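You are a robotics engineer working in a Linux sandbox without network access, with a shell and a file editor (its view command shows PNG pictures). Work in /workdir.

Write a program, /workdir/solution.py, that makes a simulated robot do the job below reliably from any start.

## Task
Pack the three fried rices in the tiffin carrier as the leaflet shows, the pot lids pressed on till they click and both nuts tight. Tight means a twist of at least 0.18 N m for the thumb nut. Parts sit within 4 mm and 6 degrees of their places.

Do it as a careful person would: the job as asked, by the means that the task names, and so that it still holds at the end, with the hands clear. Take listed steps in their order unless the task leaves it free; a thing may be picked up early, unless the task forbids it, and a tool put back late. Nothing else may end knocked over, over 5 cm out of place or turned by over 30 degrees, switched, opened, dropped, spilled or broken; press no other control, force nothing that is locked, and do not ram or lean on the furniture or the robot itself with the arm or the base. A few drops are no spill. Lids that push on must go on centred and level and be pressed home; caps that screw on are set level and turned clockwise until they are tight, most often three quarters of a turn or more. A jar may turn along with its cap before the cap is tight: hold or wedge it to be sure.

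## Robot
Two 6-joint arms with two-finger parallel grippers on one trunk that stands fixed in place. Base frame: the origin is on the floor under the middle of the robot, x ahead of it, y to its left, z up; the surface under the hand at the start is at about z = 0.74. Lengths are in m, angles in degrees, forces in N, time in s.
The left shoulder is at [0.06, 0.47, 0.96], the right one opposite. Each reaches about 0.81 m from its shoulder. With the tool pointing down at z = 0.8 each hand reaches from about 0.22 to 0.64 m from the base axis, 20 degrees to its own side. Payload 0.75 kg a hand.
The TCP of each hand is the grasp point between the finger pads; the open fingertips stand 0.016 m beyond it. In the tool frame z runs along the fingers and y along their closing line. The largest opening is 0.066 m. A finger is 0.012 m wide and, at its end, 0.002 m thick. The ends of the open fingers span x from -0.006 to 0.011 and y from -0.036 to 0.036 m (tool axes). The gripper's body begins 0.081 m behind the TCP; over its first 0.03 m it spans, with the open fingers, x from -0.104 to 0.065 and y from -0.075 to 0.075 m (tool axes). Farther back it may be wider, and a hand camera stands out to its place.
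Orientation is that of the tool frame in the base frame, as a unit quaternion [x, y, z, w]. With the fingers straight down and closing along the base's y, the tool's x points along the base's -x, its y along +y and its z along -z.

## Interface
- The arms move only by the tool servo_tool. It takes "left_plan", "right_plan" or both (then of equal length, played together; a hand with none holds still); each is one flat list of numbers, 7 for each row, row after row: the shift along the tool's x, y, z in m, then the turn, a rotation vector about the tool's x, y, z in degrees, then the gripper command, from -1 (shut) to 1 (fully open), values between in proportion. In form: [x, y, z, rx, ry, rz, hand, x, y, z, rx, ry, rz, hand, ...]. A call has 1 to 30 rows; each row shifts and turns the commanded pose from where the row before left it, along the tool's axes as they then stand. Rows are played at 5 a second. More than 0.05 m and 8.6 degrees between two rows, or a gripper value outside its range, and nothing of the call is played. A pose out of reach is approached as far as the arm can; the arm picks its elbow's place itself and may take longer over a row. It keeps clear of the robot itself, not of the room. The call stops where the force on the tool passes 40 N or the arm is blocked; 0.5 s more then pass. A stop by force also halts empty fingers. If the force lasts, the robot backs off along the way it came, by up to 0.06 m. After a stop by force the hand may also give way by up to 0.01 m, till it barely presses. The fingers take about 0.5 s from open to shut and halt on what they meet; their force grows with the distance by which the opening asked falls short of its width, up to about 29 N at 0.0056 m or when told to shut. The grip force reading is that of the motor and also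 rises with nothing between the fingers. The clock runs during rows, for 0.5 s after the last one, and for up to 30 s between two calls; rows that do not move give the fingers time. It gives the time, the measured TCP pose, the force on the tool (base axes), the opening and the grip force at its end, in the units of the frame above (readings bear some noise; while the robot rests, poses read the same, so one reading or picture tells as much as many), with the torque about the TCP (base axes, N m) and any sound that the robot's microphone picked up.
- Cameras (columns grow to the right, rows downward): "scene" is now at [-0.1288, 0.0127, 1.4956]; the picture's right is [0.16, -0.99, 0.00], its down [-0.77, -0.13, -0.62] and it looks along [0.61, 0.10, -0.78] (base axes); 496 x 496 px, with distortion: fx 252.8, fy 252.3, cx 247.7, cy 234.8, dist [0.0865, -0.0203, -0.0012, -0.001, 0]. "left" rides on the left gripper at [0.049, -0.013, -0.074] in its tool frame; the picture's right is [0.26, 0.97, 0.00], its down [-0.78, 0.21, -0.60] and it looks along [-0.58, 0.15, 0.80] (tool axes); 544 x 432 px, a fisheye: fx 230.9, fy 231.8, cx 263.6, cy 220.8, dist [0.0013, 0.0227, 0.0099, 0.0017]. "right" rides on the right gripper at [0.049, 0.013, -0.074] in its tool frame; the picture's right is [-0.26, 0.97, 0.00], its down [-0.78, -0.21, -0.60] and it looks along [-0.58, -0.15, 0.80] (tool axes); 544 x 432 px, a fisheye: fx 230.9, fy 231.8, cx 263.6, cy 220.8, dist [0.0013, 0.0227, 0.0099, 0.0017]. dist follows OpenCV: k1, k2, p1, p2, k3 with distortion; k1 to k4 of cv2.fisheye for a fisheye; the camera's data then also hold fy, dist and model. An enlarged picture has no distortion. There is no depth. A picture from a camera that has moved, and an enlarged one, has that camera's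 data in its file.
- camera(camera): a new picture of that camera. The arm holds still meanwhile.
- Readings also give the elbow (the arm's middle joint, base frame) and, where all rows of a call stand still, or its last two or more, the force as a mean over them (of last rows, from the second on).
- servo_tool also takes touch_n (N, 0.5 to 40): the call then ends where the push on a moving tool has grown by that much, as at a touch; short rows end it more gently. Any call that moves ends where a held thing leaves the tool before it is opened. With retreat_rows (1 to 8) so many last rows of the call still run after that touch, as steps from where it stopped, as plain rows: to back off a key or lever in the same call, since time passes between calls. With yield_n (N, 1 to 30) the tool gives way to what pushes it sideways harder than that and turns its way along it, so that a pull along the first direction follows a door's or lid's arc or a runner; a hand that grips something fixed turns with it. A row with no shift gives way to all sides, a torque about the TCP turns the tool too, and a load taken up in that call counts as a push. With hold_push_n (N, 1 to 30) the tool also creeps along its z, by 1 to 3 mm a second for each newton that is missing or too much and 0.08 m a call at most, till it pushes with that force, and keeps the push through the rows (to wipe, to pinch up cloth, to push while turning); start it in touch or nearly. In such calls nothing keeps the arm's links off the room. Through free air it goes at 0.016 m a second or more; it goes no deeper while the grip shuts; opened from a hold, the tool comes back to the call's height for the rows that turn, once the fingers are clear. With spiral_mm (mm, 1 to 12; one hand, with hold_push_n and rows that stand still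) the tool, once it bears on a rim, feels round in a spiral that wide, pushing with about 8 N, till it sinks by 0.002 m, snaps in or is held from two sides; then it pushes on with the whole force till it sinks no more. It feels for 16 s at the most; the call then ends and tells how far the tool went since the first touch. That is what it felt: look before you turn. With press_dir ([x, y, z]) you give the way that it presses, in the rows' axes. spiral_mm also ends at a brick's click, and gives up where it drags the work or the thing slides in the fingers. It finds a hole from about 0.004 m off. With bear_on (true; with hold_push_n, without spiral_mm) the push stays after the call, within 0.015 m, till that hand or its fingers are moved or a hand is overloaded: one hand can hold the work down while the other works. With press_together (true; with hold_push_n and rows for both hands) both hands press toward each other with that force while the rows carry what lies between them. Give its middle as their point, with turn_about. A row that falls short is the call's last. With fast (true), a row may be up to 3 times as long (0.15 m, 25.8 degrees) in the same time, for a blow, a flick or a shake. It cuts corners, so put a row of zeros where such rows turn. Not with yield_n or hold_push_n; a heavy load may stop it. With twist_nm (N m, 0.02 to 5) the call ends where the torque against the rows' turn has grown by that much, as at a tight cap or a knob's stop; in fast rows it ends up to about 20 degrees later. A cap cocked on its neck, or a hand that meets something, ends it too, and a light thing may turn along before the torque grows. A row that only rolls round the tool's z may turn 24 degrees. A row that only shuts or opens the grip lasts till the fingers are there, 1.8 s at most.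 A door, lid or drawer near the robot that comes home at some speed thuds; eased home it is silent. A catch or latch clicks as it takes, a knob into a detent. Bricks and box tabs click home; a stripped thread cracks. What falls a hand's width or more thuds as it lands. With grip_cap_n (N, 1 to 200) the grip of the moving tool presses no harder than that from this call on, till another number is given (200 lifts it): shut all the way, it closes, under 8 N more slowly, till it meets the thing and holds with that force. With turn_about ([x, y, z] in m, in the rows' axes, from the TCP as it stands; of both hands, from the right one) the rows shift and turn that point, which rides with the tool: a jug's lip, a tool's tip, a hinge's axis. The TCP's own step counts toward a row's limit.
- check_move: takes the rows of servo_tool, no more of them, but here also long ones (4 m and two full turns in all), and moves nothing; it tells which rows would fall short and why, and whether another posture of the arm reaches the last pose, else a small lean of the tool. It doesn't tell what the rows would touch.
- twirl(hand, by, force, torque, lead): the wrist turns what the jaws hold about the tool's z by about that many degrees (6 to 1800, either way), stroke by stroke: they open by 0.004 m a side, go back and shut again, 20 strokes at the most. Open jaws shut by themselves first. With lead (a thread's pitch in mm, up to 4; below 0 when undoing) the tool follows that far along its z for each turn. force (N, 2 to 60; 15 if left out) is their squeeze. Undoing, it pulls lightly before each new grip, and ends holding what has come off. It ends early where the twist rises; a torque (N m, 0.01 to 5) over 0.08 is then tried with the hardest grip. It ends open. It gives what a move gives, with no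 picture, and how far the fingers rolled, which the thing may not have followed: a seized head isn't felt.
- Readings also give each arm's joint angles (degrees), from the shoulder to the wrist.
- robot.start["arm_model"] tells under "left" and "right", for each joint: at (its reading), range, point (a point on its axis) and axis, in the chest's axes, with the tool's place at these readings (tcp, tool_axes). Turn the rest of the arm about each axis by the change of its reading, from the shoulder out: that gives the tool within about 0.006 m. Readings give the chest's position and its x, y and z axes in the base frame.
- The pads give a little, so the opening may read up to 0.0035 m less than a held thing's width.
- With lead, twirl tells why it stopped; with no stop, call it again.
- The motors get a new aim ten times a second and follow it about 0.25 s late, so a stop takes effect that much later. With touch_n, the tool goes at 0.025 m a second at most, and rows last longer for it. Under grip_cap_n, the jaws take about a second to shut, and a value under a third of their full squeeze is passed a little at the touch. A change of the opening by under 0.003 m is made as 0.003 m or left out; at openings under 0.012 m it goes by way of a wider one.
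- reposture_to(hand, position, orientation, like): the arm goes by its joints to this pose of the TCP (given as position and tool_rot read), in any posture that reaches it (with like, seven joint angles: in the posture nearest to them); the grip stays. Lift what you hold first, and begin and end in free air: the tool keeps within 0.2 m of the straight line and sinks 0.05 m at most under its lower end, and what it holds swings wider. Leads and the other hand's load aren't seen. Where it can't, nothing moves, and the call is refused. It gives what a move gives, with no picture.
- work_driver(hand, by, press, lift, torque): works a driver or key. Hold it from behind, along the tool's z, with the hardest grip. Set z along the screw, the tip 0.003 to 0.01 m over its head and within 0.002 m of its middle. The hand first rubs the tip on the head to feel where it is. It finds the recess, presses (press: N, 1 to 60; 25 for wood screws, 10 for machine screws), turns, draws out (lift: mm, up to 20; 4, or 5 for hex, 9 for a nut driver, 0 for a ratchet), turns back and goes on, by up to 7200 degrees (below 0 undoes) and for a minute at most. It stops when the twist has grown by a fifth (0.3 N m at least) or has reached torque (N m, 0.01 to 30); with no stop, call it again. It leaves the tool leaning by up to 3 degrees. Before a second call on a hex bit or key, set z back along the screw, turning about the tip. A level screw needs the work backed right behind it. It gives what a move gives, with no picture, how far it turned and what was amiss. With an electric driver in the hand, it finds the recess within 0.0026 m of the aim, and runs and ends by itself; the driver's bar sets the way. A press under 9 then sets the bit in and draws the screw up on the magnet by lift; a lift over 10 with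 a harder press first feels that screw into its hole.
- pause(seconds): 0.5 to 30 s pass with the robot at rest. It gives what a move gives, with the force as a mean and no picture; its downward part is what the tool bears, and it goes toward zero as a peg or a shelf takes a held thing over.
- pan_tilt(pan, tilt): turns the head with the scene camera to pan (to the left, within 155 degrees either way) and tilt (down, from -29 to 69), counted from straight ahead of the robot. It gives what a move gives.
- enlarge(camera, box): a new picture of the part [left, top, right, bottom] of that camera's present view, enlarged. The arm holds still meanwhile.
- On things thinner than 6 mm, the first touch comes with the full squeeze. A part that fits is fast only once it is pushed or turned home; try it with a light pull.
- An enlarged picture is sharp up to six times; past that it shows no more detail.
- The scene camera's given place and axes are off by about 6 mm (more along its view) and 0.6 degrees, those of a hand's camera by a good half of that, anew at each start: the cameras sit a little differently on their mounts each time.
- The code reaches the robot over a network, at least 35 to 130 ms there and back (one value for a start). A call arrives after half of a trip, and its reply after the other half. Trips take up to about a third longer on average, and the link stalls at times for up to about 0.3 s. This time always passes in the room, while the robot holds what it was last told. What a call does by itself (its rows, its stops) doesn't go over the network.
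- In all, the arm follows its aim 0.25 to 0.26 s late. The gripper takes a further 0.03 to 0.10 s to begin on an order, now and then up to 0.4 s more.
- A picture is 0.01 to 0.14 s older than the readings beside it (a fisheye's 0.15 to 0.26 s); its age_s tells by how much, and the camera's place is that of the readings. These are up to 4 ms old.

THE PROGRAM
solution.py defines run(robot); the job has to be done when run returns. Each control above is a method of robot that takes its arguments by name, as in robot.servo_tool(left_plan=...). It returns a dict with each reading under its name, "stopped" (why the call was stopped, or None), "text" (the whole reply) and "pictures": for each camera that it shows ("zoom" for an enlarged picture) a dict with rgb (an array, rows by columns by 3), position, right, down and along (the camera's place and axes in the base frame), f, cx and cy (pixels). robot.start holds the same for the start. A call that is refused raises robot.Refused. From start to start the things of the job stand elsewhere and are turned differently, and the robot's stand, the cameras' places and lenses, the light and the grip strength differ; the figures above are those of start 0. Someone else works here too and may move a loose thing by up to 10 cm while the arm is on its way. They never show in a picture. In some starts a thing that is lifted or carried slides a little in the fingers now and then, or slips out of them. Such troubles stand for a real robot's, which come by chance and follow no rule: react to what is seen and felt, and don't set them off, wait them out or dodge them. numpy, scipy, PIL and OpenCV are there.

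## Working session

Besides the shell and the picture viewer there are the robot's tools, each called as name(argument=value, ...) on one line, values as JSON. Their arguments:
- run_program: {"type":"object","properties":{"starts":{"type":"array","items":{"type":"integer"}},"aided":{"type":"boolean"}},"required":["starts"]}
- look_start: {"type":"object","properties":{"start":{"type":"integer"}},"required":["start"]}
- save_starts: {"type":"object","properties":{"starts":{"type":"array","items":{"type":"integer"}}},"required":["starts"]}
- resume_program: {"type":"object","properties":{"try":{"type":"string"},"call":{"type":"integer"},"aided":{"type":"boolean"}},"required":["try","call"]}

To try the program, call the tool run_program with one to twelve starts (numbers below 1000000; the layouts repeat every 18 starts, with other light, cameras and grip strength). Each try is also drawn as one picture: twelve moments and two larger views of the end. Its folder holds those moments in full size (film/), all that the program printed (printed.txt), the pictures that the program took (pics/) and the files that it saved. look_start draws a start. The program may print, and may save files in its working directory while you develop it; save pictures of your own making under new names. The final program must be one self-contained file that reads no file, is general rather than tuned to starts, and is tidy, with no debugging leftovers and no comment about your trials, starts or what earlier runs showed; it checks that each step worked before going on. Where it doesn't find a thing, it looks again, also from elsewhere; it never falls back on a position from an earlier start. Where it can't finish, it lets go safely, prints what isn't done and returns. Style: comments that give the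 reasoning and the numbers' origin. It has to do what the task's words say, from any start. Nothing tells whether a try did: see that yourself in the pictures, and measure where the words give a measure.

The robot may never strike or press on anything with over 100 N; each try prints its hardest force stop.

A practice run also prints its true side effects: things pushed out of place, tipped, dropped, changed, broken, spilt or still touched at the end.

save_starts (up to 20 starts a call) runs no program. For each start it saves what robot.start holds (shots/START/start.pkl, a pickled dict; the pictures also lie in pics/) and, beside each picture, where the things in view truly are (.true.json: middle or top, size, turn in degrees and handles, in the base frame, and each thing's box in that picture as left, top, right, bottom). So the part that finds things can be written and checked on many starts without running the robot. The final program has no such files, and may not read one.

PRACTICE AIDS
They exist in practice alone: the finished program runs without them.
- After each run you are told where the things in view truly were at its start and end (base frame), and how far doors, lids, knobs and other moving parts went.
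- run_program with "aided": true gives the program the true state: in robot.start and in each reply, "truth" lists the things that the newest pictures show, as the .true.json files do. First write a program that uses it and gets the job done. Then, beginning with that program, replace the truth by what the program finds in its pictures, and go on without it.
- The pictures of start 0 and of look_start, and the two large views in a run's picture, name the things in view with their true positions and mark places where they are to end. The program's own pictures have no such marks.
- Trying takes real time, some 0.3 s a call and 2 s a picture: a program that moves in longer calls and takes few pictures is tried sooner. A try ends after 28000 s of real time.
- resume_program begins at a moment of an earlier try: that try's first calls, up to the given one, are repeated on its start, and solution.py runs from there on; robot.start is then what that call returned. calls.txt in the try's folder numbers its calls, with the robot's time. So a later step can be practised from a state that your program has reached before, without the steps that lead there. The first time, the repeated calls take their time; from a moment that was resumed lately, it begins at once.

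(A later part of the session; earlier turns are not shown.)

```bash
cd /workdir && cat src/70_handling*
```

```text
# ---------------------------------------------------------------- taking and putting
# For each kind, in mm: its width between the fingers, how far they open to take it and the
# heights of the fingertips on it. Then how many turned poses of it are alike.
Hold = namedtuple("Hold", "width opening heights alike")
ROUND = 24
HOLDS = {"tier": Hold(3, 22, [31], 2), "pot": Hold(36, 52, [24], ROUND), "cap": Hold(41, 56, [2], ROUND),
         "lid": Hold(20.6, 40, [16], ROUND), "handle": Hold(16.5, 36, [29], 2), "nut": Hold(26, 36, [6], ROUND),
         "stick": Hold(6.5, 24, [115, 140, 162], ROUND), "paddle": Hold(4, 24, [95, 122], 2),
         "frame": Hold(4, 16, [4.5], 1)}
LEANS = (0, 10, -10, 20, -20, 28, -28, 35, -35, 45, -45, 55, -55)     # leaning, a hand reaches farther
Plan = namedtuple("Plan", "cost arm grasp")


def grasps(kind, leans=LEANS):
    """Tool poses in a thing's own frame, each with a cost."""
    hold, fallen = HOLDS[kind], (72, -72, 88) * (kind == "stick")
    for lean, height in product(rad([*leans, *fallen]), hold.heights):
        z = UP * (height + 4.5 * abs(np.sin(lean))) * MM      # a leaning fingertip's corner hangs lower
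        cost = 2 * lean ** 2 + (lean < 0) * 0.2
        if kind in ("tier", "frame"):
            # A tier by its wall, about midway between the lugs; the frame by the front of its ring.
            sides, widest = ((0, np.pi), 30) if kind == "tier" else ((np.pi,), 60)
            for side, off, way in product(sides, rad(np.arange(-widest, widest + 1, 15)), BOTH):
                tool = tool_at(z + heading(side + off) * 58.5 * MM, side + off + way * np.pi / 2, lean)
                yield cost + 2 * off ** 2 * (kind == "tier"), tool
        else:
            for azimuth in np.arange(hold.alike) * 2 * np.pi / hold.alike + np.pi / 2:
                # The handle's grip is round, so the fingers may also stand aslant across it.
                for along, bank in product((0, -18, 18, -33, 33), rad([0, -14, 14])) if kind == "handle" else [(0, 0)]:
                    point = z + [0, along * MM, 0] + 8 * MM * (UP - rot_z(azimuth) @ rot_x(bank) @ UP)
                    yield cost + (along / 28) ** 2 + 10 * bank ** 2, tool_at(point, azimuth, lean, bank)


def alike(thing, T):
    """The poses of a thing, turned about the vertical, that come to the same as T."""
    count = 1 if thing.kind in CUTLERY and tilt_of(T) > rad(45) else HOLDS[thing.kind].alike
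    return [pose(T[:3, 3], rot_z(2 * np.pi * k / count) @ T[:3, :3]) for k in range(count)]


def hover(thing, start, grasp):
    """How far over a grasp the fingertips are well clear of the thing."""
    if thing.kind in CUTLERY:
        return 0.058            # enough to lift it out of the 45 mm high rack
    top = apply(start, thing.shape.cloud)[:, 2].max() if thing.kind != "frame" else start[2, 3] + 15 * MM
    return top + 16 * MM - apply(start @ grasp, TIPS)[2]


class Handling(Survey):
    used = ()       # the tool poses of the present step's grasps

    def staleness(self, T):
        """A thing that still lies where it was grasped before was not got that way, so other ways are preferred."""
        return 1.5 * sum(norm((U - T) * [0.02, 0.02, 0.02, 1]) < 0.018 for U in self.used)

    def plan(self, thing, start, goal, approach, choices=None, arms=None):
        """The best Plan to bring a thing from start to goal, coming down by approach, or None."""
        hold = HOLDS[thing.kind]
        floor = [t for t in self.things if t.kind == "board"] + self.walls[:1]
        near, low, known = self.room(thing, *floor), Room(floor), {}

        def cost_at(arm, T, rise, opening, careful=False):
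            key = (arm.name, round(rise, 4), opening, careful, (T.round(5) + 0.0).tobytes())
            if key not in known:
                known[key] = self.awkward(arm, T, rise, opening, careful and near)
                if careful and (low.gap(fingers(opening), T) < -MM or low.arm_gap(arm, T) < 4 * MM):
                    known[key] = np.inf
            return known[key]

        options = []
        for (cost, grasp), arm in product(choices or grasps(thing.kind), arms or self.arms):
            pick = (arm, start @ grasp, hover(thing, start, grasp), hold.opening)
            cost += 12 * pick[1][2, 1] ** 2     # fingers that close aslant would shove the thing
            first = cost + cost_at(*pick) if cost < 5 else np.inf
            for turned in alike(thing, goal) if first < np.inf else ():
                put = (arm, turned @ grasp, approach, round(hold.width) + 9)
                options.append((first + cost_at(*put), cost, pick, put, grasp))
        best = Plan(np.inf, None, None)
        for least, cost, pick, put, grasp in sorted(options, key=lambda o: o[0]):
            if least >= best.cost:
                break
            cost += cost_at(*pick, True) + self.staleness(pick[1])
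            if cost < best.cost and cost + cost_at(*put, True) < best.cost:
                best = Plan(cost + cost_at(*put, True), pick[0], grasp)
        return best if best.arm else None

    def grab(self, arm, thing, grasp, side=UP):
        """Come from one side and shut the fingers on a thing, where it proves to be."""
        hold, over = HOLDS[thing.kind], hover(thing, thing.T, grasp)
        seeing = {"nut": dict(close=[(thing.middle, 0.035)]), "paddle": dict(afar=[(thing.middle, 0.09)])}.get(thing.kind, {})
        self.used += (thing.T @ grasp,)
        self.travel(arm, shifted(thing.T @ grasp, side * over), hold.opening)
        fit = self.sight(arm, thing, loose=(4, 4), **seeing)
        self.check_round(fit)
        if thing.kind == "nut":
            self.check_side(arm, thing, fit.views[-1])
        arm.settle(shifted(thing.T @ grasp, side * (over - 8 * MM)), 2 * MM)
        self.sight(arm, thing, loose=(1.5, 2), **seeing)
        arm.settle(shifted(thing.T @ grasp, side * (over - 8 * MM)), 1.5 * MM)
        arm.settle(thing.T @ grasp, 1.2 * MM, step=0.01, height=0.45)
        if thing.kind == "frame":       # its ring is only 3.4 mm high, so the fingertips go right down on the plate
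            arm.line(raised(thing.T @ grasp, -2 * MM), free=False)
        arm.set_fingers(0)
        if not self.grips(arm, thing):
            raise Trouble(f"the {thing} is not between the fingers")

    @staticmethod
    def grips(arm, thing):
        width = HOLDS[thing.kind].width
        return abs(arm.width - width) < min(5, width - 1)

    def check_round(self, fit):
        """Someone else works here too. If a thing nearby is gone from its place, it may now be in the way."""
        for thing in () if self.fresh else self.loose():
            if fit.seen.get(thing, 0) > 50 and fit.support[thing] < 0.22:
                raise Trouble(f"the {thing} seems to have been moved")

    @staticmethod
    def check_side(arm, nut, view):
        """From afar a nut's collar hardly shows. In a close-up, it is tried on both sides of the rim."""
        given, floor, scores = nut.T, nut.cloud[:, 2].min(), []
        for nut.T in (given, given @ pose(UP * 19.5 * MM, rot_x(np.pi))):
            fit = Fit([view], [nut], [Freedom([nut], nut.middle, spread(2, 4))], [Thing("hand", arm.T, fingers(round(arm.width)))])
            scores.append(fit.search(800).refine().score + fit.near)
        if scores[1] > scores[0]:
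            way = view.T[:3, 3] - nut.middle
            nut.T, nut.level = shifted(nut.T, way / way[2] * (floor - nut.cloud[:, 2].min())), False
            raise Trouble("the nut lies the other way round", mapped=True)
        nut.T = given

    def take(self, arm, thing, grasp, side=None):
        if side is None:        # from above, but square to the closing line where the thing leans
            closing = (thing.T @ grasp)[:3, 1]
            side = unit(UP - closing[2] * closing)
        self.grab(arm, thing, grasp, side)
        # As the fingers shut, they bring the place they pinch into their middle.
        before, grip = arm.T, inv(arm.T) @ thing.T
        arm.held, arm.grip = thing, shifted(grip, [0, -apply(grip @ grasp, TIPS)[1], 0])
        arm.anchor = arm.grip
        lifted = shifted(arm.T, side * (hover(thing, thing.T, grasp) if thing.kind in CUTLERY else 0.03))
        arm.line(lifted, 0.01)
        if arm.T[2, 3] < lifted[2, 3] - 15 * MM:
            arm.line(before, 0.01, free=False)
            self.let_go(arm)
            raise Trouble(f"the {thing} is caught on something")
        self.look(arm)

    def visit(self, thing, opening):
        """Bring a hand over a thing, as if to take it. Returns its arm."""
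        plan = self.plan(thing, thing.T, thing.T, 0)
        if not plan:
            raise Trouble(f"the {thing} cannot be reached", thing)
        self.travel(plan.arm, raised(thing.T @ plan.grasp, hover(thing, thing.T, plan.grasp)), opening)
        return plan.arm

    def best_turn(self, arm, goal, rise):
        """The cost of putting what the hand holds at goal, coming down by rise, and goal turned as
        suits best. This is chosen only now, as the thing may have swung in the fingers."""
        room, opening = self.room(self.board, self.walls[0]), round(HOLDS[arm.held.kind].width) + 9
        costs = [(self.awkward(arm, T @ inv(arm.grip), rise, opening, room, slack=3), T) for T in alike(arm.held, goal)]
        return min(costs, key=lambda c: c[0])

    def carry(self, arm, goal, rise):
        """Bring what the hand holds to rise over goal. Returns goal with its best turn."""
        cost, goal = self.best_turn(arm, goal, rise)
        if cost == np.inf:
            raise Trouble(f"the {arm.held} is held so that it cannot be put in its place")
        self.travel(arm, raised(goal, rise) @ inv(arm.grip))
        return goal

    def let_go(self, arm):
        thing, arm.held = arm.held, None
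        arm.set_fingers(max(HOLDS[thing.kind].width + 9, 15))
        arm.line(raised(arm.T, hover(thing, thing.T, inv(arm.grip))))

    def put_down(self, arm, goal):
        """Set what the hand holds on the board."""
        thing, goal = arm.held, self.carry(arm, goal, 0.025)
        self.look(arm)
        arm.settle(raised(goal, 0.012) @ inv(arm.grip), 2 * MM)
        arm.line(raised(goal, -0.004) @ inv(arm.grip), 0.005, free=False)
        thing.T, thing.level = goal, tilt_of(goal) < rad(1)
        self.let_go(arm)
        if thing.level:
            self.sight(arm, thing)
        else:
            self.lose(thing)    # it topples or rolls, one way or the other

    def watch(self, arm, point, bearings, heights):
        """Bring the camera of this arm to where it sees a point from close by. The bearings (from straight
        ahead, toward the arm's own side) and heights are in degrees. Returns the arm, or None if there is no such place."""
        room, options, side = self.room(beside=self.other(arm)), [], np.sign(arm.shoulder[1])
        for bearing, height, distance in product(rad(bearings), rad(heights), (0.14, 0.18, 0.23, 0.28)):
            eye = point + distance * unit(heading(side * bearing) + np.tan(height) * UP)
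            for azimuth, lean in product(rad(range(-150, 0, 15)), rad([0, 12, 25, 35, 45, 55])):
                R = tool_at(eye, side * azimuth, lean)[:3, :3]
                T = pose(eye - R @ arm.mount[:3, 3], R)
                sight = apply(inv(T), point)
                off_axis = np.arccos(unit(sight - arm.mount[:3, 3]) @ arm.mount[:3, 2])
                if off_axis < rad(36) and not fingers(66).hides(np.array([sight]), arm.mount[:3, 3], -9 * MM)[0]:
                    options.append((10 * distance + abs(bearing - rad(bearings[2])) + height + off_axis ** 2 + arm.strain(T), T))
        clear = (T for _, T in sorted(options, key=lambda o: o[0]) if self.awkward(arm, T, 0.03, 66, room, slack=-10) < np.inf)
        for _, T in zip(range(8), clear):
            if self.route(arm, T, 66):
                self.travel(arm, T, 66)
                return arm
        return None

    # ---- room on the board
    def clearance(self, clouds):
        """A function that tells, seen from above, how far points are from the outlines of some clouds of points."""
        cell, back = 2 * MM, inv(self.board.T)

        def cells(points):
            return np.rint((apply(back, points)[..., :2] + 0.6) / cell).astype(np.int32).clip(0, 599)

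        free = np.ones((600, 600), np.uint8)
        for cloud in clouds:
            cv2.fillConvexPoly(free, cv2.convexHull(cells(cloud)), 0)
        distance = cv2.distanceTransform(free, cv2.DIST_L2, 5) * cell
        return lambda points: distance[tuple(np.moveaxis(cells(points), -1, 0)[::-1])]

    def spots(self, thing, price, keep_free):
        """Free places for a thing on the board, or on the table to its left. The best
        come first, and no two of them are alike."""
        rack = self.board.cloud[self.board.shape.cloud[:, 2] > 0]
        clearance = self.clearance([t.cloud for t in self.standing() if t not in (thing, self.board)] + [rack, *keep_free])
        places = np.array([[x, y, -9 * (y > 410)] for x in range(-150, 151, 10) for y in range(-390, 501, 10)]) * MM
        inside, found = (BOARD_HALF - np.abs(places[:, :2])), []
        rest, turns = pose(), 1 if HOLDS[thing.kind].alike == ROUND else 6
        if thing.kind in CUTLERY:
            rest, turns = pose([-thing.shape.middle[2], 0, thing.shape.high[0]], rot_y(np.pi / 2)), 12
        for turned in [pose(R=rot_z(k * rad(30))) @ rest for k in range(turns)]:
            outline = np.vstack([apply(turned, thing.shape.cloud), [0, 0, 0]])
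            # It may stand out over the board's edge so long as its middle is well within.
            size = outline.max(0)[:2]
            allowed = apply(self.board.T, places[(inside > 0.35 * size + 15 * MM).all(1) | (-inside[:, 1] > size[1] + 10 * MM)])
            gaps = clearance(allowed[:, None] + outline).min(1)
            found += [(price(p) + 2 * (1 - min(gap / 0.035, 1)) ** 2 + (p[2] < BOARD_TOP - MM), shifted(turned, p))
                      for p, gap in zip(allowed, gaps) if gap > 6 * MM]
        given = []
        for _, T in sorted(found, key=lambda f: f[0]):
            if all(norm(twist_to(T, U) * [1, 1, 1, 0, 0, 0.05]) > 0.025 + 0.06 * (thing.kind in CUTLERY) for U in given):
                given.append(T)
                yield T

    def stretch(self, *points, arms=None):
        """A quick guess at the cost of working at all these points with one arm."""
        return min(sum(max(norm(p[:2] - arm.shoulder[:2]) / 0.1 - 5.3, 0) ** 2 for p in points) for arm in arms or self.arms)

    def find_spot(self, thing, then, arms=None, keep_free=()):
        """A Plan and a free spot to set a thing down flat, or None. From there one of
        arms is to take it on; then gives the Plan for that."""
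        def price(p):
            return self.stretch(thing.p, p) + 2 * self.stretch(p, arms=arms) + norm(p - thing.p)

        found = []
        if self.plan(thing, thing.T, thing.T, 0):
            for _, spot in zip(range(50), self.spots(thing, price, keep_free)):
                first = self.plan(thing, thing.T, spot, 0.025)
                second = first and then(spot)
                if second:
                    found.append((first.cost + second.cost, first, spot))
                    if min(f[0] for f in found) < 1.5 * len(found):
                        break
        return min(found, key=lambda f: f[0])[1:] if found else None

    def set_aside(self, thing, plan, spot):
        self.take(plan.arm, thing, plan.grasp)
        self.put_down(plan.arm, spot)

    def put_back(self, arm):
        """Set what the hand holds on the nearest free spot where it can be taken again. A nut is set as
        nearly upright as the hand can lean before its camera, or the mount behind, meets the board."""
        thing, rest = arm.held, pose()
        lean = np.arctan2(-arm.grip[0, 2], -arm.grip[2, 2])
        if thing.kind == "nut" and not rad(-33) < lean < rad(43):
            R = rot_y(np.pi - np.clip(lean, rad(-33), rad(43))) @ arm.grip[:3, :3]
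            rest = pose(-UP * (thing.shape.cloud @ R[2]).min(), R)
        for _, spot in zip(range(40), self.spots(thing, lambda p: self.stretch(p, arms=[arm]) + 3 * norm(p - thing.p), [])):
            if self.best_turn(arm, spot @ rest, 0.025)[0] < 3 and self.plan(thing, spot, spot, 0):
                return self.put_down(arm, spot @ rest)
        raise Trouble(f"no room to set the {thing} down")

    def turn_up(self, nut):
        """Bring a nut that lies on its side or head nearer to upright. It may lie in a
        tight spot, so its rim is pinched from any direction, coming in along the fingers."""
        opening, floor = HOLDS["nut"].opening, [self.board, self.walls[0]]
        near, low, options = self.room(nut, *floor), Room(floor), []
        for turn, lean, skew, depth in product(rad(range(0, 360, 10)), rad(range(-180, 180, 8)), rad(range(-24, 25, 12)), (4, 1)):
            grasp = tool_at(UP * 9.75 * MM, turn, lean, skew) @ at(0, 0, depth)     # the tips go past the rim's middle by depth
            T = nut.T @ grasp
            cost = abs(lean) + 3 * T[2, 1] ** 2 + 15 * skew ** 2 + 1 / depth + self.staleness(T)
            options += [(cost + arm.strain(T, 5), arm, grasp) for arm in self.arms if T[2, 2] < -0.55]
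        best = Plan(np.inf, None, None)
        for cost, arm, grasp in sorted(options, key=lambda o: o[0]):
            if cost >= best.cost:
                break
            way = [nut.T @ grasp @ at(0, 0, -back) for back in (0, 18, 36)]
            graze = max(-low.gap(fingers(opening), way[0]) / MM, 0)     # an open fingertip may ride a little on the table
            if graze < 3.5 and all(arm.strain(T, 5) < np.inf and low.arm_gap(arm, T) > 2 * MM for T in way):
                gap = min(min(near.gap(fingers(opening), T), near.arm_gap(arm, T)) for T in way)
                cost += graze + 3 * (1 - gap / CLEAR) ** 2 if gap > 2 * MM else np.inf
                best = min(best, Plan(cost, arm, grasp), key=lambda plan: plan.cost)
        if not best.arm:
            raise Trouble("the nut lies where no hand can get at it", nut)
        self.take(best.arm, nut, best.grasp, -(nut.T @ best.grasp)[:3, 2])
        self.put_back(best.arm)
```

```bash
cd /workdir && cat src/80_job.py | head -330
```

```text
# ---------------------------------------------------------------- the job
NUT_SEAT = 174.8                                   # on the handle's bar
NUT_OPEN, NUT_LIGHT = 34, 22.5                     # openings that clear a nut, and that hold it with about 15 N


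class Job(Handling):
    snaps = 0       # how many had been heard when the last pot went in

    # ---- bringing the frame within reach of both hands
    def in_the_way(self, goal):
        """What the frame would touch on its straight way to goal, and the ground that it covers."""
        swept = np.vstack([self.frame.cloud, apply(goal, self.frame.shape.cloud)])
        clearance = self.clearance([swept])
        return [t for t in self.loose() if clearance(t.cloud).min() < (9 if t.kind == "lid" else 13) * MM], swept

    def nut_strain(self, T):
        """How hard it is for each hand to stand upright over the rod on its side."""
        return sum(self.awkward(arm, tool_at(apply(T, [0, side * ROD * MM, 0.18]), -side * np.pi / 2), 0.03)
                   for arm, side in zip(self.arms, (1, -1)))

    def bring_frame_near(self):
        nearest = self.board.p[0] - 0.1       # there the frame still stands wholly on the board
        goals = [at(x, y, BOARD_TOP / MM) for x in range(390, 445, 10) for y in range(-20, 45, 10) if x * MM > nearest]
        goals.sort(key=lambda T: self.nut_strain(T) + 8 * norm(T[:2, 3] - [0.39, 0])
                   + sum(1.5 if t.kind == "lid" else 0.5 for t in self.in_the_way(T)[0]))
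        if any(norm(twist_to(self.frame.T, goal) * [1, 1, 0, 0, 0, 0.1]) < 8 * MM for goal in goals[:10]):
            return
        for goal in goals[:10]:
            moves = self.plan_clearing(goal)
            if moves is not None:
                for move in moves:
                    self.set_aside(*move)
                return self.drag(goal)
        raise Trouble("no room for the frame within reach")

    def plan_clearing(self, goal):
        """The moves that make way for the frame and leave everything where a hand can
        still get at it, or None. They are only thought through here."""
        things, swept = self.in_the_way(goal)
        swept = np.vstack([swept + 6 * MM * heading(a) for a in range(6)])
        real, moves = {t: t.T for t in self.things}, []
        try:
            for thing in sorted(self.loose(), key=lambda t: ["handle", "lid", t.kind].index(t.kind)):
                later = partial(self.pick_later, goal, thing)
                if thing in things or norm(thing.p - goal[:3, 3]) < 0.25 and thing.kind not in CUTLERY and not later(thing.T):
                    found = self.find_spot(thing, later, keep_free=[swept])
                    if not found:
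                        return None
                    moves.append((thing, *found))
                    thing.T = found[1]
            return moves
        finally:
            for thing, T in real.items():
                thing.T = T

    def pick_later(self, goal, thing, start):
        """The Plan to lift a thing from start when the full carrier will stand at goal."""
        real = self.things
        self.things = [t for t in real if t is not self.frame] + [Thing("frame", goal)]
        self.things += [Thing("tier", goal @ at(0, 0, z)) for z in TIERS.values()]
        plan, self.things = self.plan(thing, start, start, 0.03), real
        return plan

    def drag(self, goal):
        """Pinch the frame's ring and pull it over the board. The ring is taken where
        the pull passes through the frame's middle of weight, so that it does not swing round."""
        frame = self.frame
        way, weight = unit(goal[:3, 3] - frame.p), np.array([0.015, 0, 0])
        own = Room([Thing("frame", pose())])
        choices = [(cost + 4 * (1 - way @ frame.T[:3, :3] @ unit((apply(G, TIPS) - weight) * [1, 1, 0])) * 4, G)
                   for cost, G in grasps("frame")
                   if min(own.gap(BODY, raised(G, h)) for h in (0, 0.03)) > 9 * MM and own.gap(fingers(16), raised(G, 0.012)) > 6 * MM]
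        plan = self.plan(frame, frame.T, goal, 0.03, choices)
        if not plan:
            raise Trouble("the frame cannot be reached")
        arm = plan.arm
        self.grab(arm, frame, plan.grasp)
        for _ in range(8):
            rest = twist_to(frame.T, goal)
            if norm(rest[:2]) < 4 * MM and abs(rest[5]) < rad(4):
                break
            before, share = arm.T, min(1, 0.045 / norm(rest[:2]))
            target = twisted(arm.T, rest * [share, share, 0, 0, 0, 0.7], frame.p)
            target[2, 3] = (frame.T @ plan.grasp)[2, 3]
            arm.line(target, 0.006, free=False, force=2.5 * unit(rest[:3] * [1, 1, 0]))
            frame.T = shifted(frame.T, (apply(arm.T, TIPS) - apply(before, TIPS)) * [1, 1, 0])
            self.sight(arm, frame, loose=(6, 5))
            if arm.width < 2:
                raise Trouble("the frame slipped out of the fingers")
        arm.set_fingers(HOLDS["frame"].opening)
        arm.line(raised(arm.T, 0.03))
        self.look(arm, frame)
        if self.nut_strain(frame.T) == np.inf:
            raise Trouble("the frame is not within reach")

    # ---- fitting a part
    def part(self, kind, colour=None, cost=lambda thing: 0):
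        """The thing of this kind that a former try was busy with, else the one that suits best."""
        found = self.loose(kind, colour)
        if not found:
            raise Trouble(f"the {Thing(kind, None, colour=colour)} is not found")
        return self.bound[0] if self.bound and self.bound[0] in found else min(found, key=cost)

    def sits(self, thing, seat, rise=0):
        """Whether the map shows a thing at its seat, or up to rise (mm) over it: well within the 4 mm and
        6 degrees allowed. A nut or cutlery so near its seat can only be in it, so there twice as much will do."""
        off, slack = inv(self.frame.T @ seat) @ thing.T, 2 if thing.kind in ("nut", *CUTLERY) else 1
        return norm(off[:3, 3] - UP * np.clip(off[2, 3], 0, rise * MM)) < slack * 3.5 * MM and tilt_of(off) < slack * rad(4)

    def fetch(self, thing, seat, approach, choices=None, arms=None):
        """Take a thing so that it can be brought to its seat (in the frame's axes), by way of
        the board if no single grasp will do. Returns the arm that holds it."""
        def onward(start):
            return self.plan(thing, start, self.frame.T @ seat, approach, choices, arms)

        def within_reach(start):
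            return self.plan(thing, start, start, 0, arms=arms)

        self.bound, plan = (thing, seat, approach), None
        for _ in range(6):
            # A small thing that lies askew is set down flat first, so that the fingers can take it squarely.
            askew = tilt_of(thing.T) > rad(6) and thing.kind in SMALL
            plan = None if askew else onward(thing.T)
            if plan or thing.kind in CUTLERY and tilt_of(thing.T) < rad(45):
                break
            if thing.kind == "nut" and tilt_of(thing.T) > rad(25):
                self.turn_up(thing)
            else:
                found = self.find_spot(thing, onward, arms)
                if not found and (askew or not within_reach(thing.T)):
                    found = self.find_spot(thing, within_reach, arms)
                if not found:
                    break
                self.set_aside(thing, *found)
            if thing in self.missing:
                self.survey()
            if thing in self.missing:
                raise Trouble(f"the {thing} is not found again")
        if not plan:
            raise Trouble(f"no way to bring the {thing} to its place", thing)
        self.take(plan.arm, thing, plan.grasp)
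        return plan.arm

    def bring(self, arm, seat, approach):
        """Carry what the hand holds over its seat. Returns the seat turned as suits the hand."""
        return inv(self.frame.T) @ self.carry(arm, self.frame.T @ seat, approach)

    def insert(self, arm, seat, gates, points, **seeing):
        """Lower what the hand holds toward its seat, past gates: the heights (mm) over the seat
        at which its points could catch on something. Each pass is checked in a picture. Returns the height at the end."""
        thing, tried = arm.held, []

        def tool(height, aside=np.zeros(3), turn=0):
            return shifted(self.frame.T @ seat @ pose(R=rot_z(turn)), UP * height * MM + aside) @ inv(arm.grip)

        def height():
            return (apply(inv(self.frame.T @ seat) @ thing.T, points) - points)[:, 2].max() / MM

        def feel(depth, size):
            """Bearing lightly on the rim, it is led round, and turned to and fro if it has two holes."""
            a = np.linspace(0, 1, 21)
            swing = rad(0.9) * size * np.sin(7 * np.pi * a) * (len(points) > 1)
            heights = np.interp(a, (0, 0.3), (min(height(), depth + 8), depth))
            return [tool(h, size * (0.4 + 1.8 * s) * MM * heading(4 * np.pi * s), turn) for h, s, turn in zip(heights, a, swing)] + [tool(depth)]

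        for _ in range(24):
            if self.sight(arm, self.frame, loose=(2, 1.5), **seeing).support[thing] < 0.3:
                raise Trouble(f"the {thing} is not seen in the hand")
            ahead = [g for g in gates if height() > g - min(3.5, g / 2)]
            if not ahead:
                return height()
            gate, held_points = max(ahead), apply(arm.grip, points)
            tries, resting, depth = tried.count(gate), height() < gate + 2.5, max(gate - 7, -2)
            if tries == 6:
                break
            if resting and tries % 2 == 0:
                arm.line(raised(arm.T, 9 * MM), 0.005)
                continue
            if not resting:
                far = arm.miss(tool(gate + 7), held_points) > 4 * MM
                arm.settle(tool(gate + 7), 0.9 * MM, held_points)
                if far:
                    continue
            tried.append(gate)
            if len(points) == 1:
                arm.line(tool(depth), 0.004, free=False)
            if height() > depth + 4:
                arm.follow(feel(depth, 1 + 0.15 * tries), free=False)
        raise Trouble(f"the {thing} does not go in")

    def lower(self, arm, seat, beyond):
        """Go the rest of the way, till the seat bears the thing. Returns False if it hangs
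        on the way, which shows in how far the soft arm stays behind."""
        goal = self.frame.T @ seat @ inv(arm.grip)
        for T in blend(arm.T, raised(goal, 0.01), 0.025) if arm.T[2, 3] > goal[2, 3] + 0.02 else ():
            if arm.line(T, 0.008, free=False) or arm.T[2, 3] > T[2, 3] + 8 * MM:
                return False
        arm.line(raised(goal, -beyond), 0.005, free=False)
        return arm.T[2, 3] < goal[2, 3] + 5 * MM

    def seat_it(self, arm, seat, gates, points=((0, 0, 0),), beyond=4 * MM, short=0, **seeing):
        """Put what the hand holds in its seat, or short (mm) of it, and let go."""
        for _ in range(3):
            height = self.insert(arm, seat, gates, np.array(points) * MM, **seeing)
            # Cutlery that is seen well inside its hole binds only as long as it is held.
            if self.lower(arm, raised(seat, short * MM), beyond) or arm.held.kind in CUTLERY and height < gates[0] - 12:
                return self.let_go(arm)
            arm.line(raised(arm.T, 8 * MM), 0.005)
        raise Trouble(f"the {arm.held} hangs on its way down")

    def check_seated(self, arm, thing, seat, **seeing):
        """A part must show level at its seat, with half of its edges: a tier that hangs on a rod gets up
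        to 0.4. Of the lid's edges the top tier's rim alone would give half, so more is asked there."""
        thing.T, thing.level = self.frame.T @ seat, True
        fit = self.look(arm, thing, loose=(1.5, 2), **seeing)
        if fit.support[thing] < (0.68 if thing.kind == "lid" else 0.5) or not self.sits(thing, seat):
            raise Trouble(f"the {thing} is not seen in its place", thing)

    def packed(self, thing, seat):
        """From now on it counts as a piece of the carrier. Only a pot has some play there, in its well."""
        off = (inv(self.frame.T @ seat) @ thing.T)[:3, 3] * [1, 1, 0] * (thing.kind in ("pot", "cap"))
        thing.T = self.frame.T @ seat @ pose(off)
        self.carrier.append(thing)

    def pack(self, thing, z, gates, points=((0, 0, 0),), approach=None):
        seat, approach = at(0, 0, z), (approach or gates[0] + 14) * MM
        # From the hand, one of two holes is mostly hidden. The head sees both.
        afar = [(apply(self.frame.T, UP * 0.13), 0.14)] * (len(points) > 1)
        if self.sits(thing, seat):
            arm = self.visit(thing, HOLDS[thing.kind].opening)
        else:
            arm = self.fetch(thing, seat, approach)
            seat = self.bring(arm, seat, approach)
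            self.seat_it(arm, seat, gates, points, afar=afar)
        self.check_seated(arm, thing, seat, afar=afar)
        self.packed(thing, seat)

    def pack_tier(self, colour):
        # Its lugs, 40 mm up, have to pass the rods' tips and then their shoulders.
        z = TIERS[colour]
        self.pack(self.part("tier", colour), z, [188 - 40 - z, 171 - 40 - z], [(0, k * ROD, 40) for k in BOTH])

    def pack_pot(self, colour):
        self.pack(self.part("pot", colour), TIERS[colour] + 6, [22], approach=50)
        self.snaps = sum(arm.snaps for arm in self.arms)

    def pack_lid(self):
        self.pack(self.part("lid"), 140.5, [5.5], approach=20)

    def pack_handle(self):
        self.pack(self.part("handle"), 171, [17], [(0, k * ROD, 0) for k in BOTH])

    def pack_cap(self):
        pot = self.carrier[-1]
        seat = inv(self.frame.T) @ pot.T @ at(0, 0, 28.2)
        cap = self.part("cap", cost=lambda t: norm(t.p[:2] - pot.p[:2]) + 0.1 * tilt_of(t.T))

        def clicked():
            return sum(arm.snaps for arm in self.arms) > self.snaps

        if self.sits(cap, seat, 2):
            arm = self.visit(cap, 0)
        else:
            arm = self.fetch(cap, seat, 24 * MM)
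            seat = self.bring(arm, seat, 24 * MM)
            self.seat_it(arm, seat, [6.5], beyond=0)
            arm.set_fingers(0)
        self.check_seated(arm, cap, raised(seat, MM))
        # The shut fingertips press on its middle, harder each time, till it is heard to snap.
        R = arm.T[:3, :3]
        press = pose(apply(cap.T, [0, 0, cap.shape.high[2] + 4.5 * MM * norm(R[:2, 2])]) - R @ TIPS, R)
        arm.settle(raised(press, 6 * MM), 1.2 * MM)
        for force in (6, 12, 18, 24, 28):
            if clicked() or arm.line(raised(press, -4 * MM), 0.004, free=False, force=-force * UP):
                break
        arm.line(raised(press, 0.025))
        self.check_seated(arm, cap, seat)
        if not clicked():
            raise Trouble("the pot lid did not click")
        self.packed(cap, seat)

    # ---- the thumb nuts
    def pack_nut(self, side):
        arm, seat = self.arms[side < 0], at(0, side * ROD, NUT_SEAT)
        nut = self.part("nut", cost=lambda t: norm(t.p[:2] - arm.shoulder[:2]))
        if not self.sits(nut, seat, 9):
            self.start_nut(self.fetch(nut, seat, 32 * MM, list(grasps("nut", [0])), [arm]), seat)
        self.travel(arm, raised(self.over_rod(seat), 0.025), NUT_OPEN)
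        self.screw_down(arm, nut, seat)
        self.packed(nut, seat)

    def gauge(self, arm, helper, seat):
        """How far (mm) the nut in the hand is from its seat, to about 0.5 mm.

        In a close-up from each hand the nut is compared with the rod beside it. That tells their offset
        across the line of sight only, and it takes both pictures to tell all of it."""
        nut, goal, rows, sums = arm.held, (self.frame.T @ seat)[:3, 3], [], []
        for a in (arm, helper):
            nut.T, hand = arm.T @ arm.grip, Thing("hand", arm.T, fingers(round(arm.width)))
            a.lens.T = a.T @ a.mount
            view = self.close_up(a.name, a.lens, nut.p, 0.03)
            if view is None:
                raise Trouble("the nut is out of the other hand's sight")
            along = unit(nut.p - view.T[:3, 3])

            def fit(things, members, shift, swing=0):
                cov = np.zeros((6, 6))
                cov[:3, :3] = (np.eye(3) - np.outer(along, along)) * (shift * MM) ** 2
                cov[3:, 3:] = (np.outer(arm.T[:3, 1], arm.T[:3, 1]) + 0.03 * np.eye(3)) * rad(swing) ** 2
                return Fit([view], things, [Freedom(members, nut.middle, cov)], self.carrier + [nut, hand]).search(800).refine()

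            fit([t for t in self.carrier if t.kind in ("frame", "handle")], [view] + [nut, hand] * (a is arm), 1.5)
            if a is helper:
                fit([self.frame], [view], 0.5)
                fit([nut, hand], [nut, hand], 3)
            if fit([nut], [nut], 1.5, swing=4).score < 0.2:
                raise Trouble("the nut has slipped in the fingers")
            level = unit(cross(along, UP))
            # The hand's own camera looks down too steeply to tell much by the nut's height in its picture.
            rows += [level, cross(level, along) * (0.15 if a is arm else 1)]
            sums += [row @ (nut.p - goal) for row in rows[-2:]]
        off = np.linalg.lstsq(rows, sums, rcond=None)[0]
        nut.T = pose(goal + off, nut.T[:3, :3])
        arm.grip = inv(arm.T) @ nut.T
        return off / MM

    def start_nut(self, arm, seat):
        """Lower a nut on its rod, whose tip stands 13 mm over the seat, till it meets the thread at 8 mm.

        The tip has about 1 mm of play in the nut's collar, and a miss tips the nut over between the fingers. The
```

```bash
cd /workdir && cat src/80_job.py | tail -n +331; cat src/00_head.py
```

```text
        hand's own camera cannot judge so finely along its line of sight, so the other hand looks across that line."""
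        nut = arm.held
        seat = seat @ pose(R=rot_z(yaw_of(self.over_rod(seat, 45 * np.sign(seat[1, 3])) @ arm.grip @ inv(self.frame.T @ seat))))

        def tool(height):
            return self.frame.T @ raised(seat, height * MM) @ inv(arm.grip)

        def move_to(height):
            arm.nudge(UP * (tool(height)[2, 3] - arm.T[2, 3]), free=False)

        def centre(goal):
            for _ in range(7):
                miss = goal - self.gauge(arm, helper, seat)
                if tilt_of(-tool(0)) > rad(25):
                    raise Trouble("the nut has swung too far in the fingers")
                if tilt_of(nut.T) > rad(3.5) or norm(miss[:2]) > 4:
                    arm.settle(tool(21), 0.8 * MM, [arm.grip[:3, 3], -0.05 * UP])
                elif norm(miss[:2]) > 0.5 or abs(miss[2]) > 1.8:
                    arm.nudge(miss * MM)
                else:
                    break

        def sinks(height, most):
            move_to(height)
            off = self.gauge(arm, helper, seat)
            return off[2] < most and norm(off[:2]) < 2.6 and tilt_of(nut.T) < rad(10)

        self.travel(arm, tool(28))
        helper = self.watch(self.other(arm), apply(self.frame.T @ seat, UP * 15 * MM), [100, 110, 120, 132], [20, 27, 35])
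        if not helper:
            raise Trouble("the other hand cannot get a view of the rod")
        for aside in [np.zeros(3)] * 2 + [0.9 * heading(a) for a in rad([180, 90, 270, 0, 135, 225, 45, 315])]:
            if not aside.any():
                self.sight(arm, self.frame, loose=(1.5, 1), least=0.25, close=[(nut.p, 0.03)], helper=helper)
                arm.settle(tool(20), 1.5 * MM, [arm.grip[:3, 3], -0.05 * UP])
            centre(aside + 17 * UP)
            if sinks(10, 12.4) and sinks(6.5, 11):
                return self.let_go(arm)
            move_to(21)
        raise Trouble("the nut does not go on its rod")

    def over_rod(self, seat, turn=45):
        """The tool pose with the wrist's axis over a rod and the fingertips 5 mm over the handle's bar.
        Within 45 degrees either way the fingers keep clear of the handle's post."""
        azimuth = yaw_of(self.frame.T) - np.sign(seat[1, 3]) * np.pi / 2 + rad(turn)
        return tool_at(apply(self.frame.T @ seat, UP * 5 * MM), azimuth) @ pose([TIPS[0] - MM, 0, 0])

    def screw_down(self, arm, nut, seat):
        """Run the nut down in quarter turns and tighten it. It has up to 8 mm to go, at 1 mm a turn."""
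        height = np.clip((nut.p[2] - (self.frame.T @ seat)[2, 3]) / MM, 0, 8)

        def measure():
            nut.T, nut.level = self.frame.T @ raised(seat, height * MM), False
            fit = self.look(arm, self.frame, nut, close=[(nut.middle, 0.035)], loose=(2, 1))
            if fit.support[nut] < 0.3 or not self.sits(nut, seat, 9):
                raise Trouble("the nut is not seen on its rod", nut)
            return (nut.p[2] - (self.frame.T @ seat)[2, 3]) / MM

        def take_place():
            measure()
            arm.settle(self.over_rod(seat), 1.0 * MM, [TIPS * UP])

        for _ in range(12):
            take_place()
            for _ in range(5):
                stopped = arm.roll(90, NUT_LIGHT, twist_nm=0.12)
                if stopped:
                    arm.set_fingers(NUT_OPEN)
                    break
                arm.roll(-90, NUT_OPEN)
                height = max(height - 0.25, 0)
            if "torque" in str(stopped) or height == 0:
                take_place()
                tight = self.tighten(arm)
                arm.set_fingers(NUT_OPEN)
                if tight:
                    height = 0
                    if measure() > 3.5:
                        raise Trouble("the nut jams before it is down")
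                    return arm.line(raised(arm.T, 0.035))
        raise Trouble("the nut does not get tight")

    @staticmethod
    def tighten(arm):
        """Turn on in small steps with the full grip. Returns False if the nut still runs freely.
        The torque reading holds some 0.05 N m of friction and 0.025 N m of noise, so 0.18 N m
        are sure from one reading of 0.33, or from a run of readings that average 0.24."""
        arm.set_fingers(0)
        readings, turned = [], 0
        while turned < 80:
            step = 1.5 if max(readings[-2:], default=0) > 0.12 else 4
            arm.roll(step, 0)
            readings, turned = readings + [arm.twist], turned + step
            if readings[-1] >= 0.33 or len(readings) >= 10 and np.mean(readings[-10:]) >= 0.24:
                return True
            if turned > 40 and step == 4 and readings[-1] < 0.12:
                break
        return False

    # ---- the cutlery
    def stow(self, kind, y):
        """Stand a stick or the paddle in its hole in the holder, which is 66 mm deep. Where the
        hand cannot go so low beside the carrier, the thing slides the last 25 mm by itself."""
        seat, gate, arm = at(82, y, 4), 66, self.arms[bool(self.arms[1].held)]
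        stops = {short: (raised(seat, short * MM), (gate + 18 - short) * MM) for short in (0, 25)}

        @lru_cache(None)
        def cost(thing, short):
            goal, rise = self.frame.T @ stops[short][0], stops[short][1]
            best = self.best_turn(arm, goal, rise) if arm.held else self.plan(thing, thing.T, goal, rise)
            return best[0] + short / 25 if best else np.inf

        thing = arm.held or self.part(kind, cost=lambda t: min(cost(t, short) for short in stops))
        hole = apply(self.frame.T @ seat, UP * gate * MM)
        # Its own hand sees the paddle edge-on, so the other hand and the head have to see its face.
        bearings = [45, 55, 63, 116, 125] if kind == "paddle" else [45, 60, 80, 100]
        seeing = dict(afar=[(hole + UP * 0.1, 0.07)] * (kind == "paddle"))
        if self.sits(thing, seat, 2) and not arm.held:
            arm = self.watch(arm, hole, bearings, [42]) or arm
        else:
            if not arm.held:
                arm = self.fetch(thing, *stops[min(stops, key=partial(cost, thing))])
                cost.cache_clear()
            short = min(stops, key=partial(cost, thing))
            seat = raised(self.bring(arm, *stops[short]), -short * MM)
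            self.bound, seeing["helper"] = (thing, seat, 0.05), self.watch(self.other(arm), hole, bearings, [42])
            self.seat_it(arm, seat, [gate], beyond=0, short=short, close=[(hole + UP * 0.01, 0.035)], **seeing)
        thing.T, thing.level = self.frame.T @ seat, False
        self.sight(arm, thing, loose=(5, 5), least=0.3, **seeing)
        if not self.sits(thing, seat, 2):
            raise Trouble(f"the {thing} has not slid home")
        self.carrier.append(thing)

    # ---- when a step goes wrong
    def free_hands(self, keep=CUTLERY):
        """Let go of what is clamped, set down what is carried, and get clear. Cutlery
        would not stand on the board, so it stays in the hand for the next try."""
        for arm in self.arms:
            arm.forget(0.02)
            if arm.held:
                arm.set_fingers(0)
                if not self.grips(arm, arm.held):
                    self.lose(arm.held)
                    arm.held = None
                elif arm.held.kind not in keep:
                    self.put_back(arm)
            if not arm.held and arm.opening < arm.width - 1:
                arm.set_fingers(min(66, arm.width + 10))
            if arm.T[2, 3] < 0.98:
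                arm.line(raised(arm.T, 0.035), free=False)

    def attempt(self, name, step):
        """Do a step. After trouble the hands are freed, the scene is surveyed anew and the step is taken up again."""
        self.fresh, self.bound, self.used, unseen, mapped = False, None, (), None, True
        for _ in range(9):
            try:
                if not mapped:
                    self.free_hands()
                    self.survey(unseen)
                    unseen = None
                step()
                return True
            except (Trouble, self.robot.Refused) as trouble:
                print(f"{name}: {trouble}")
                unseen, mapped = getattr(trouble, "unseen", None) or unseen, getattr(trouble, "mapped", False)
        return False

    def set_down_here(self, arm):
        """The last resort: go straight down till something bears the load, and let go."""
        while arm.held and arm.held.cloud[:, 2].min() > BOARD_TOP - 9 * MM:
            T = raised(arm.T, -0.015)
            if arm.line(T, 0.005, free=False) or arm.T[2, 3] > T[2, 3] + 8 * MM:
                break
        if arm.held:
            self.let_go(arm)

    def withdraw(self, failed):
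        """End with empty hands, clear of everything."""
        actions = [partial(self.free_hands, ())] * failed
        for action in actions + [partial(act, arm) for act in (self.set_down_here, self.park) for arm in self.arms]:
            try:
                action()
            except (Trouble, self.robot.Refused) as trouble:
                print(f"withdrawing: {trouble}")


def run(robot):
    job = Job(robot)
    steps = [("finding the parts", job.survey), ("bringing the frame within reach", job.bring_frame_near)]
    for colour in TIERS:
        steps += [(f"the {colour} tier", partial(job.pack_tier, colour)), (f"the {colour} pot", partial(job.pack_pot, colour)),
                  (f"the {colour} pot's lid", job.pack_cap)]
    steps += [("the carrier lid", job.pack_lid), ("the handle", job.pack_handle),
              ("the left nut", partial(job.pack_nut, 1)), ("the right nut", partial(job.pack_nut, -1)),
              ("the first chopstick", partial(job.stow, "stick", 30)), ("the second chopstick", partial(job.stow, "stick", 8)),
              ("the paddle", partial(job.stow, "paddle", -26))]
    while steps and job.attempt(*steps[0]):
        steps.pop(0)
    job.withdraw(failed=bool(steps))
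    print("Not done: " + ", ".join(name for name, _ in steps) if steps else "The carrier is packed.")
"""Packs the tiffin carrier in the leaflet's order: tier, pot and pot lid three times, then the
carrier lid, the handle, the two thumb nuts and the cutlery.

Every part is a model of its edges that is fitted to the pictures. The head camera gives a map of
the table, and the hand cameras refine it before each grasp and each insertion. The same fits teach
each arm how far it truly is from its readings. Each step is checked; when one goes wrong, the
table is surveyed anew and the step is taken up again.
"""
from collections import namedtuple
from functools import lru_cache, partial
from itertools import product

import cv2
import numpy as np
from scipy.spatial import ConvexHull
from scipy.spatial.transform import Rotation
```

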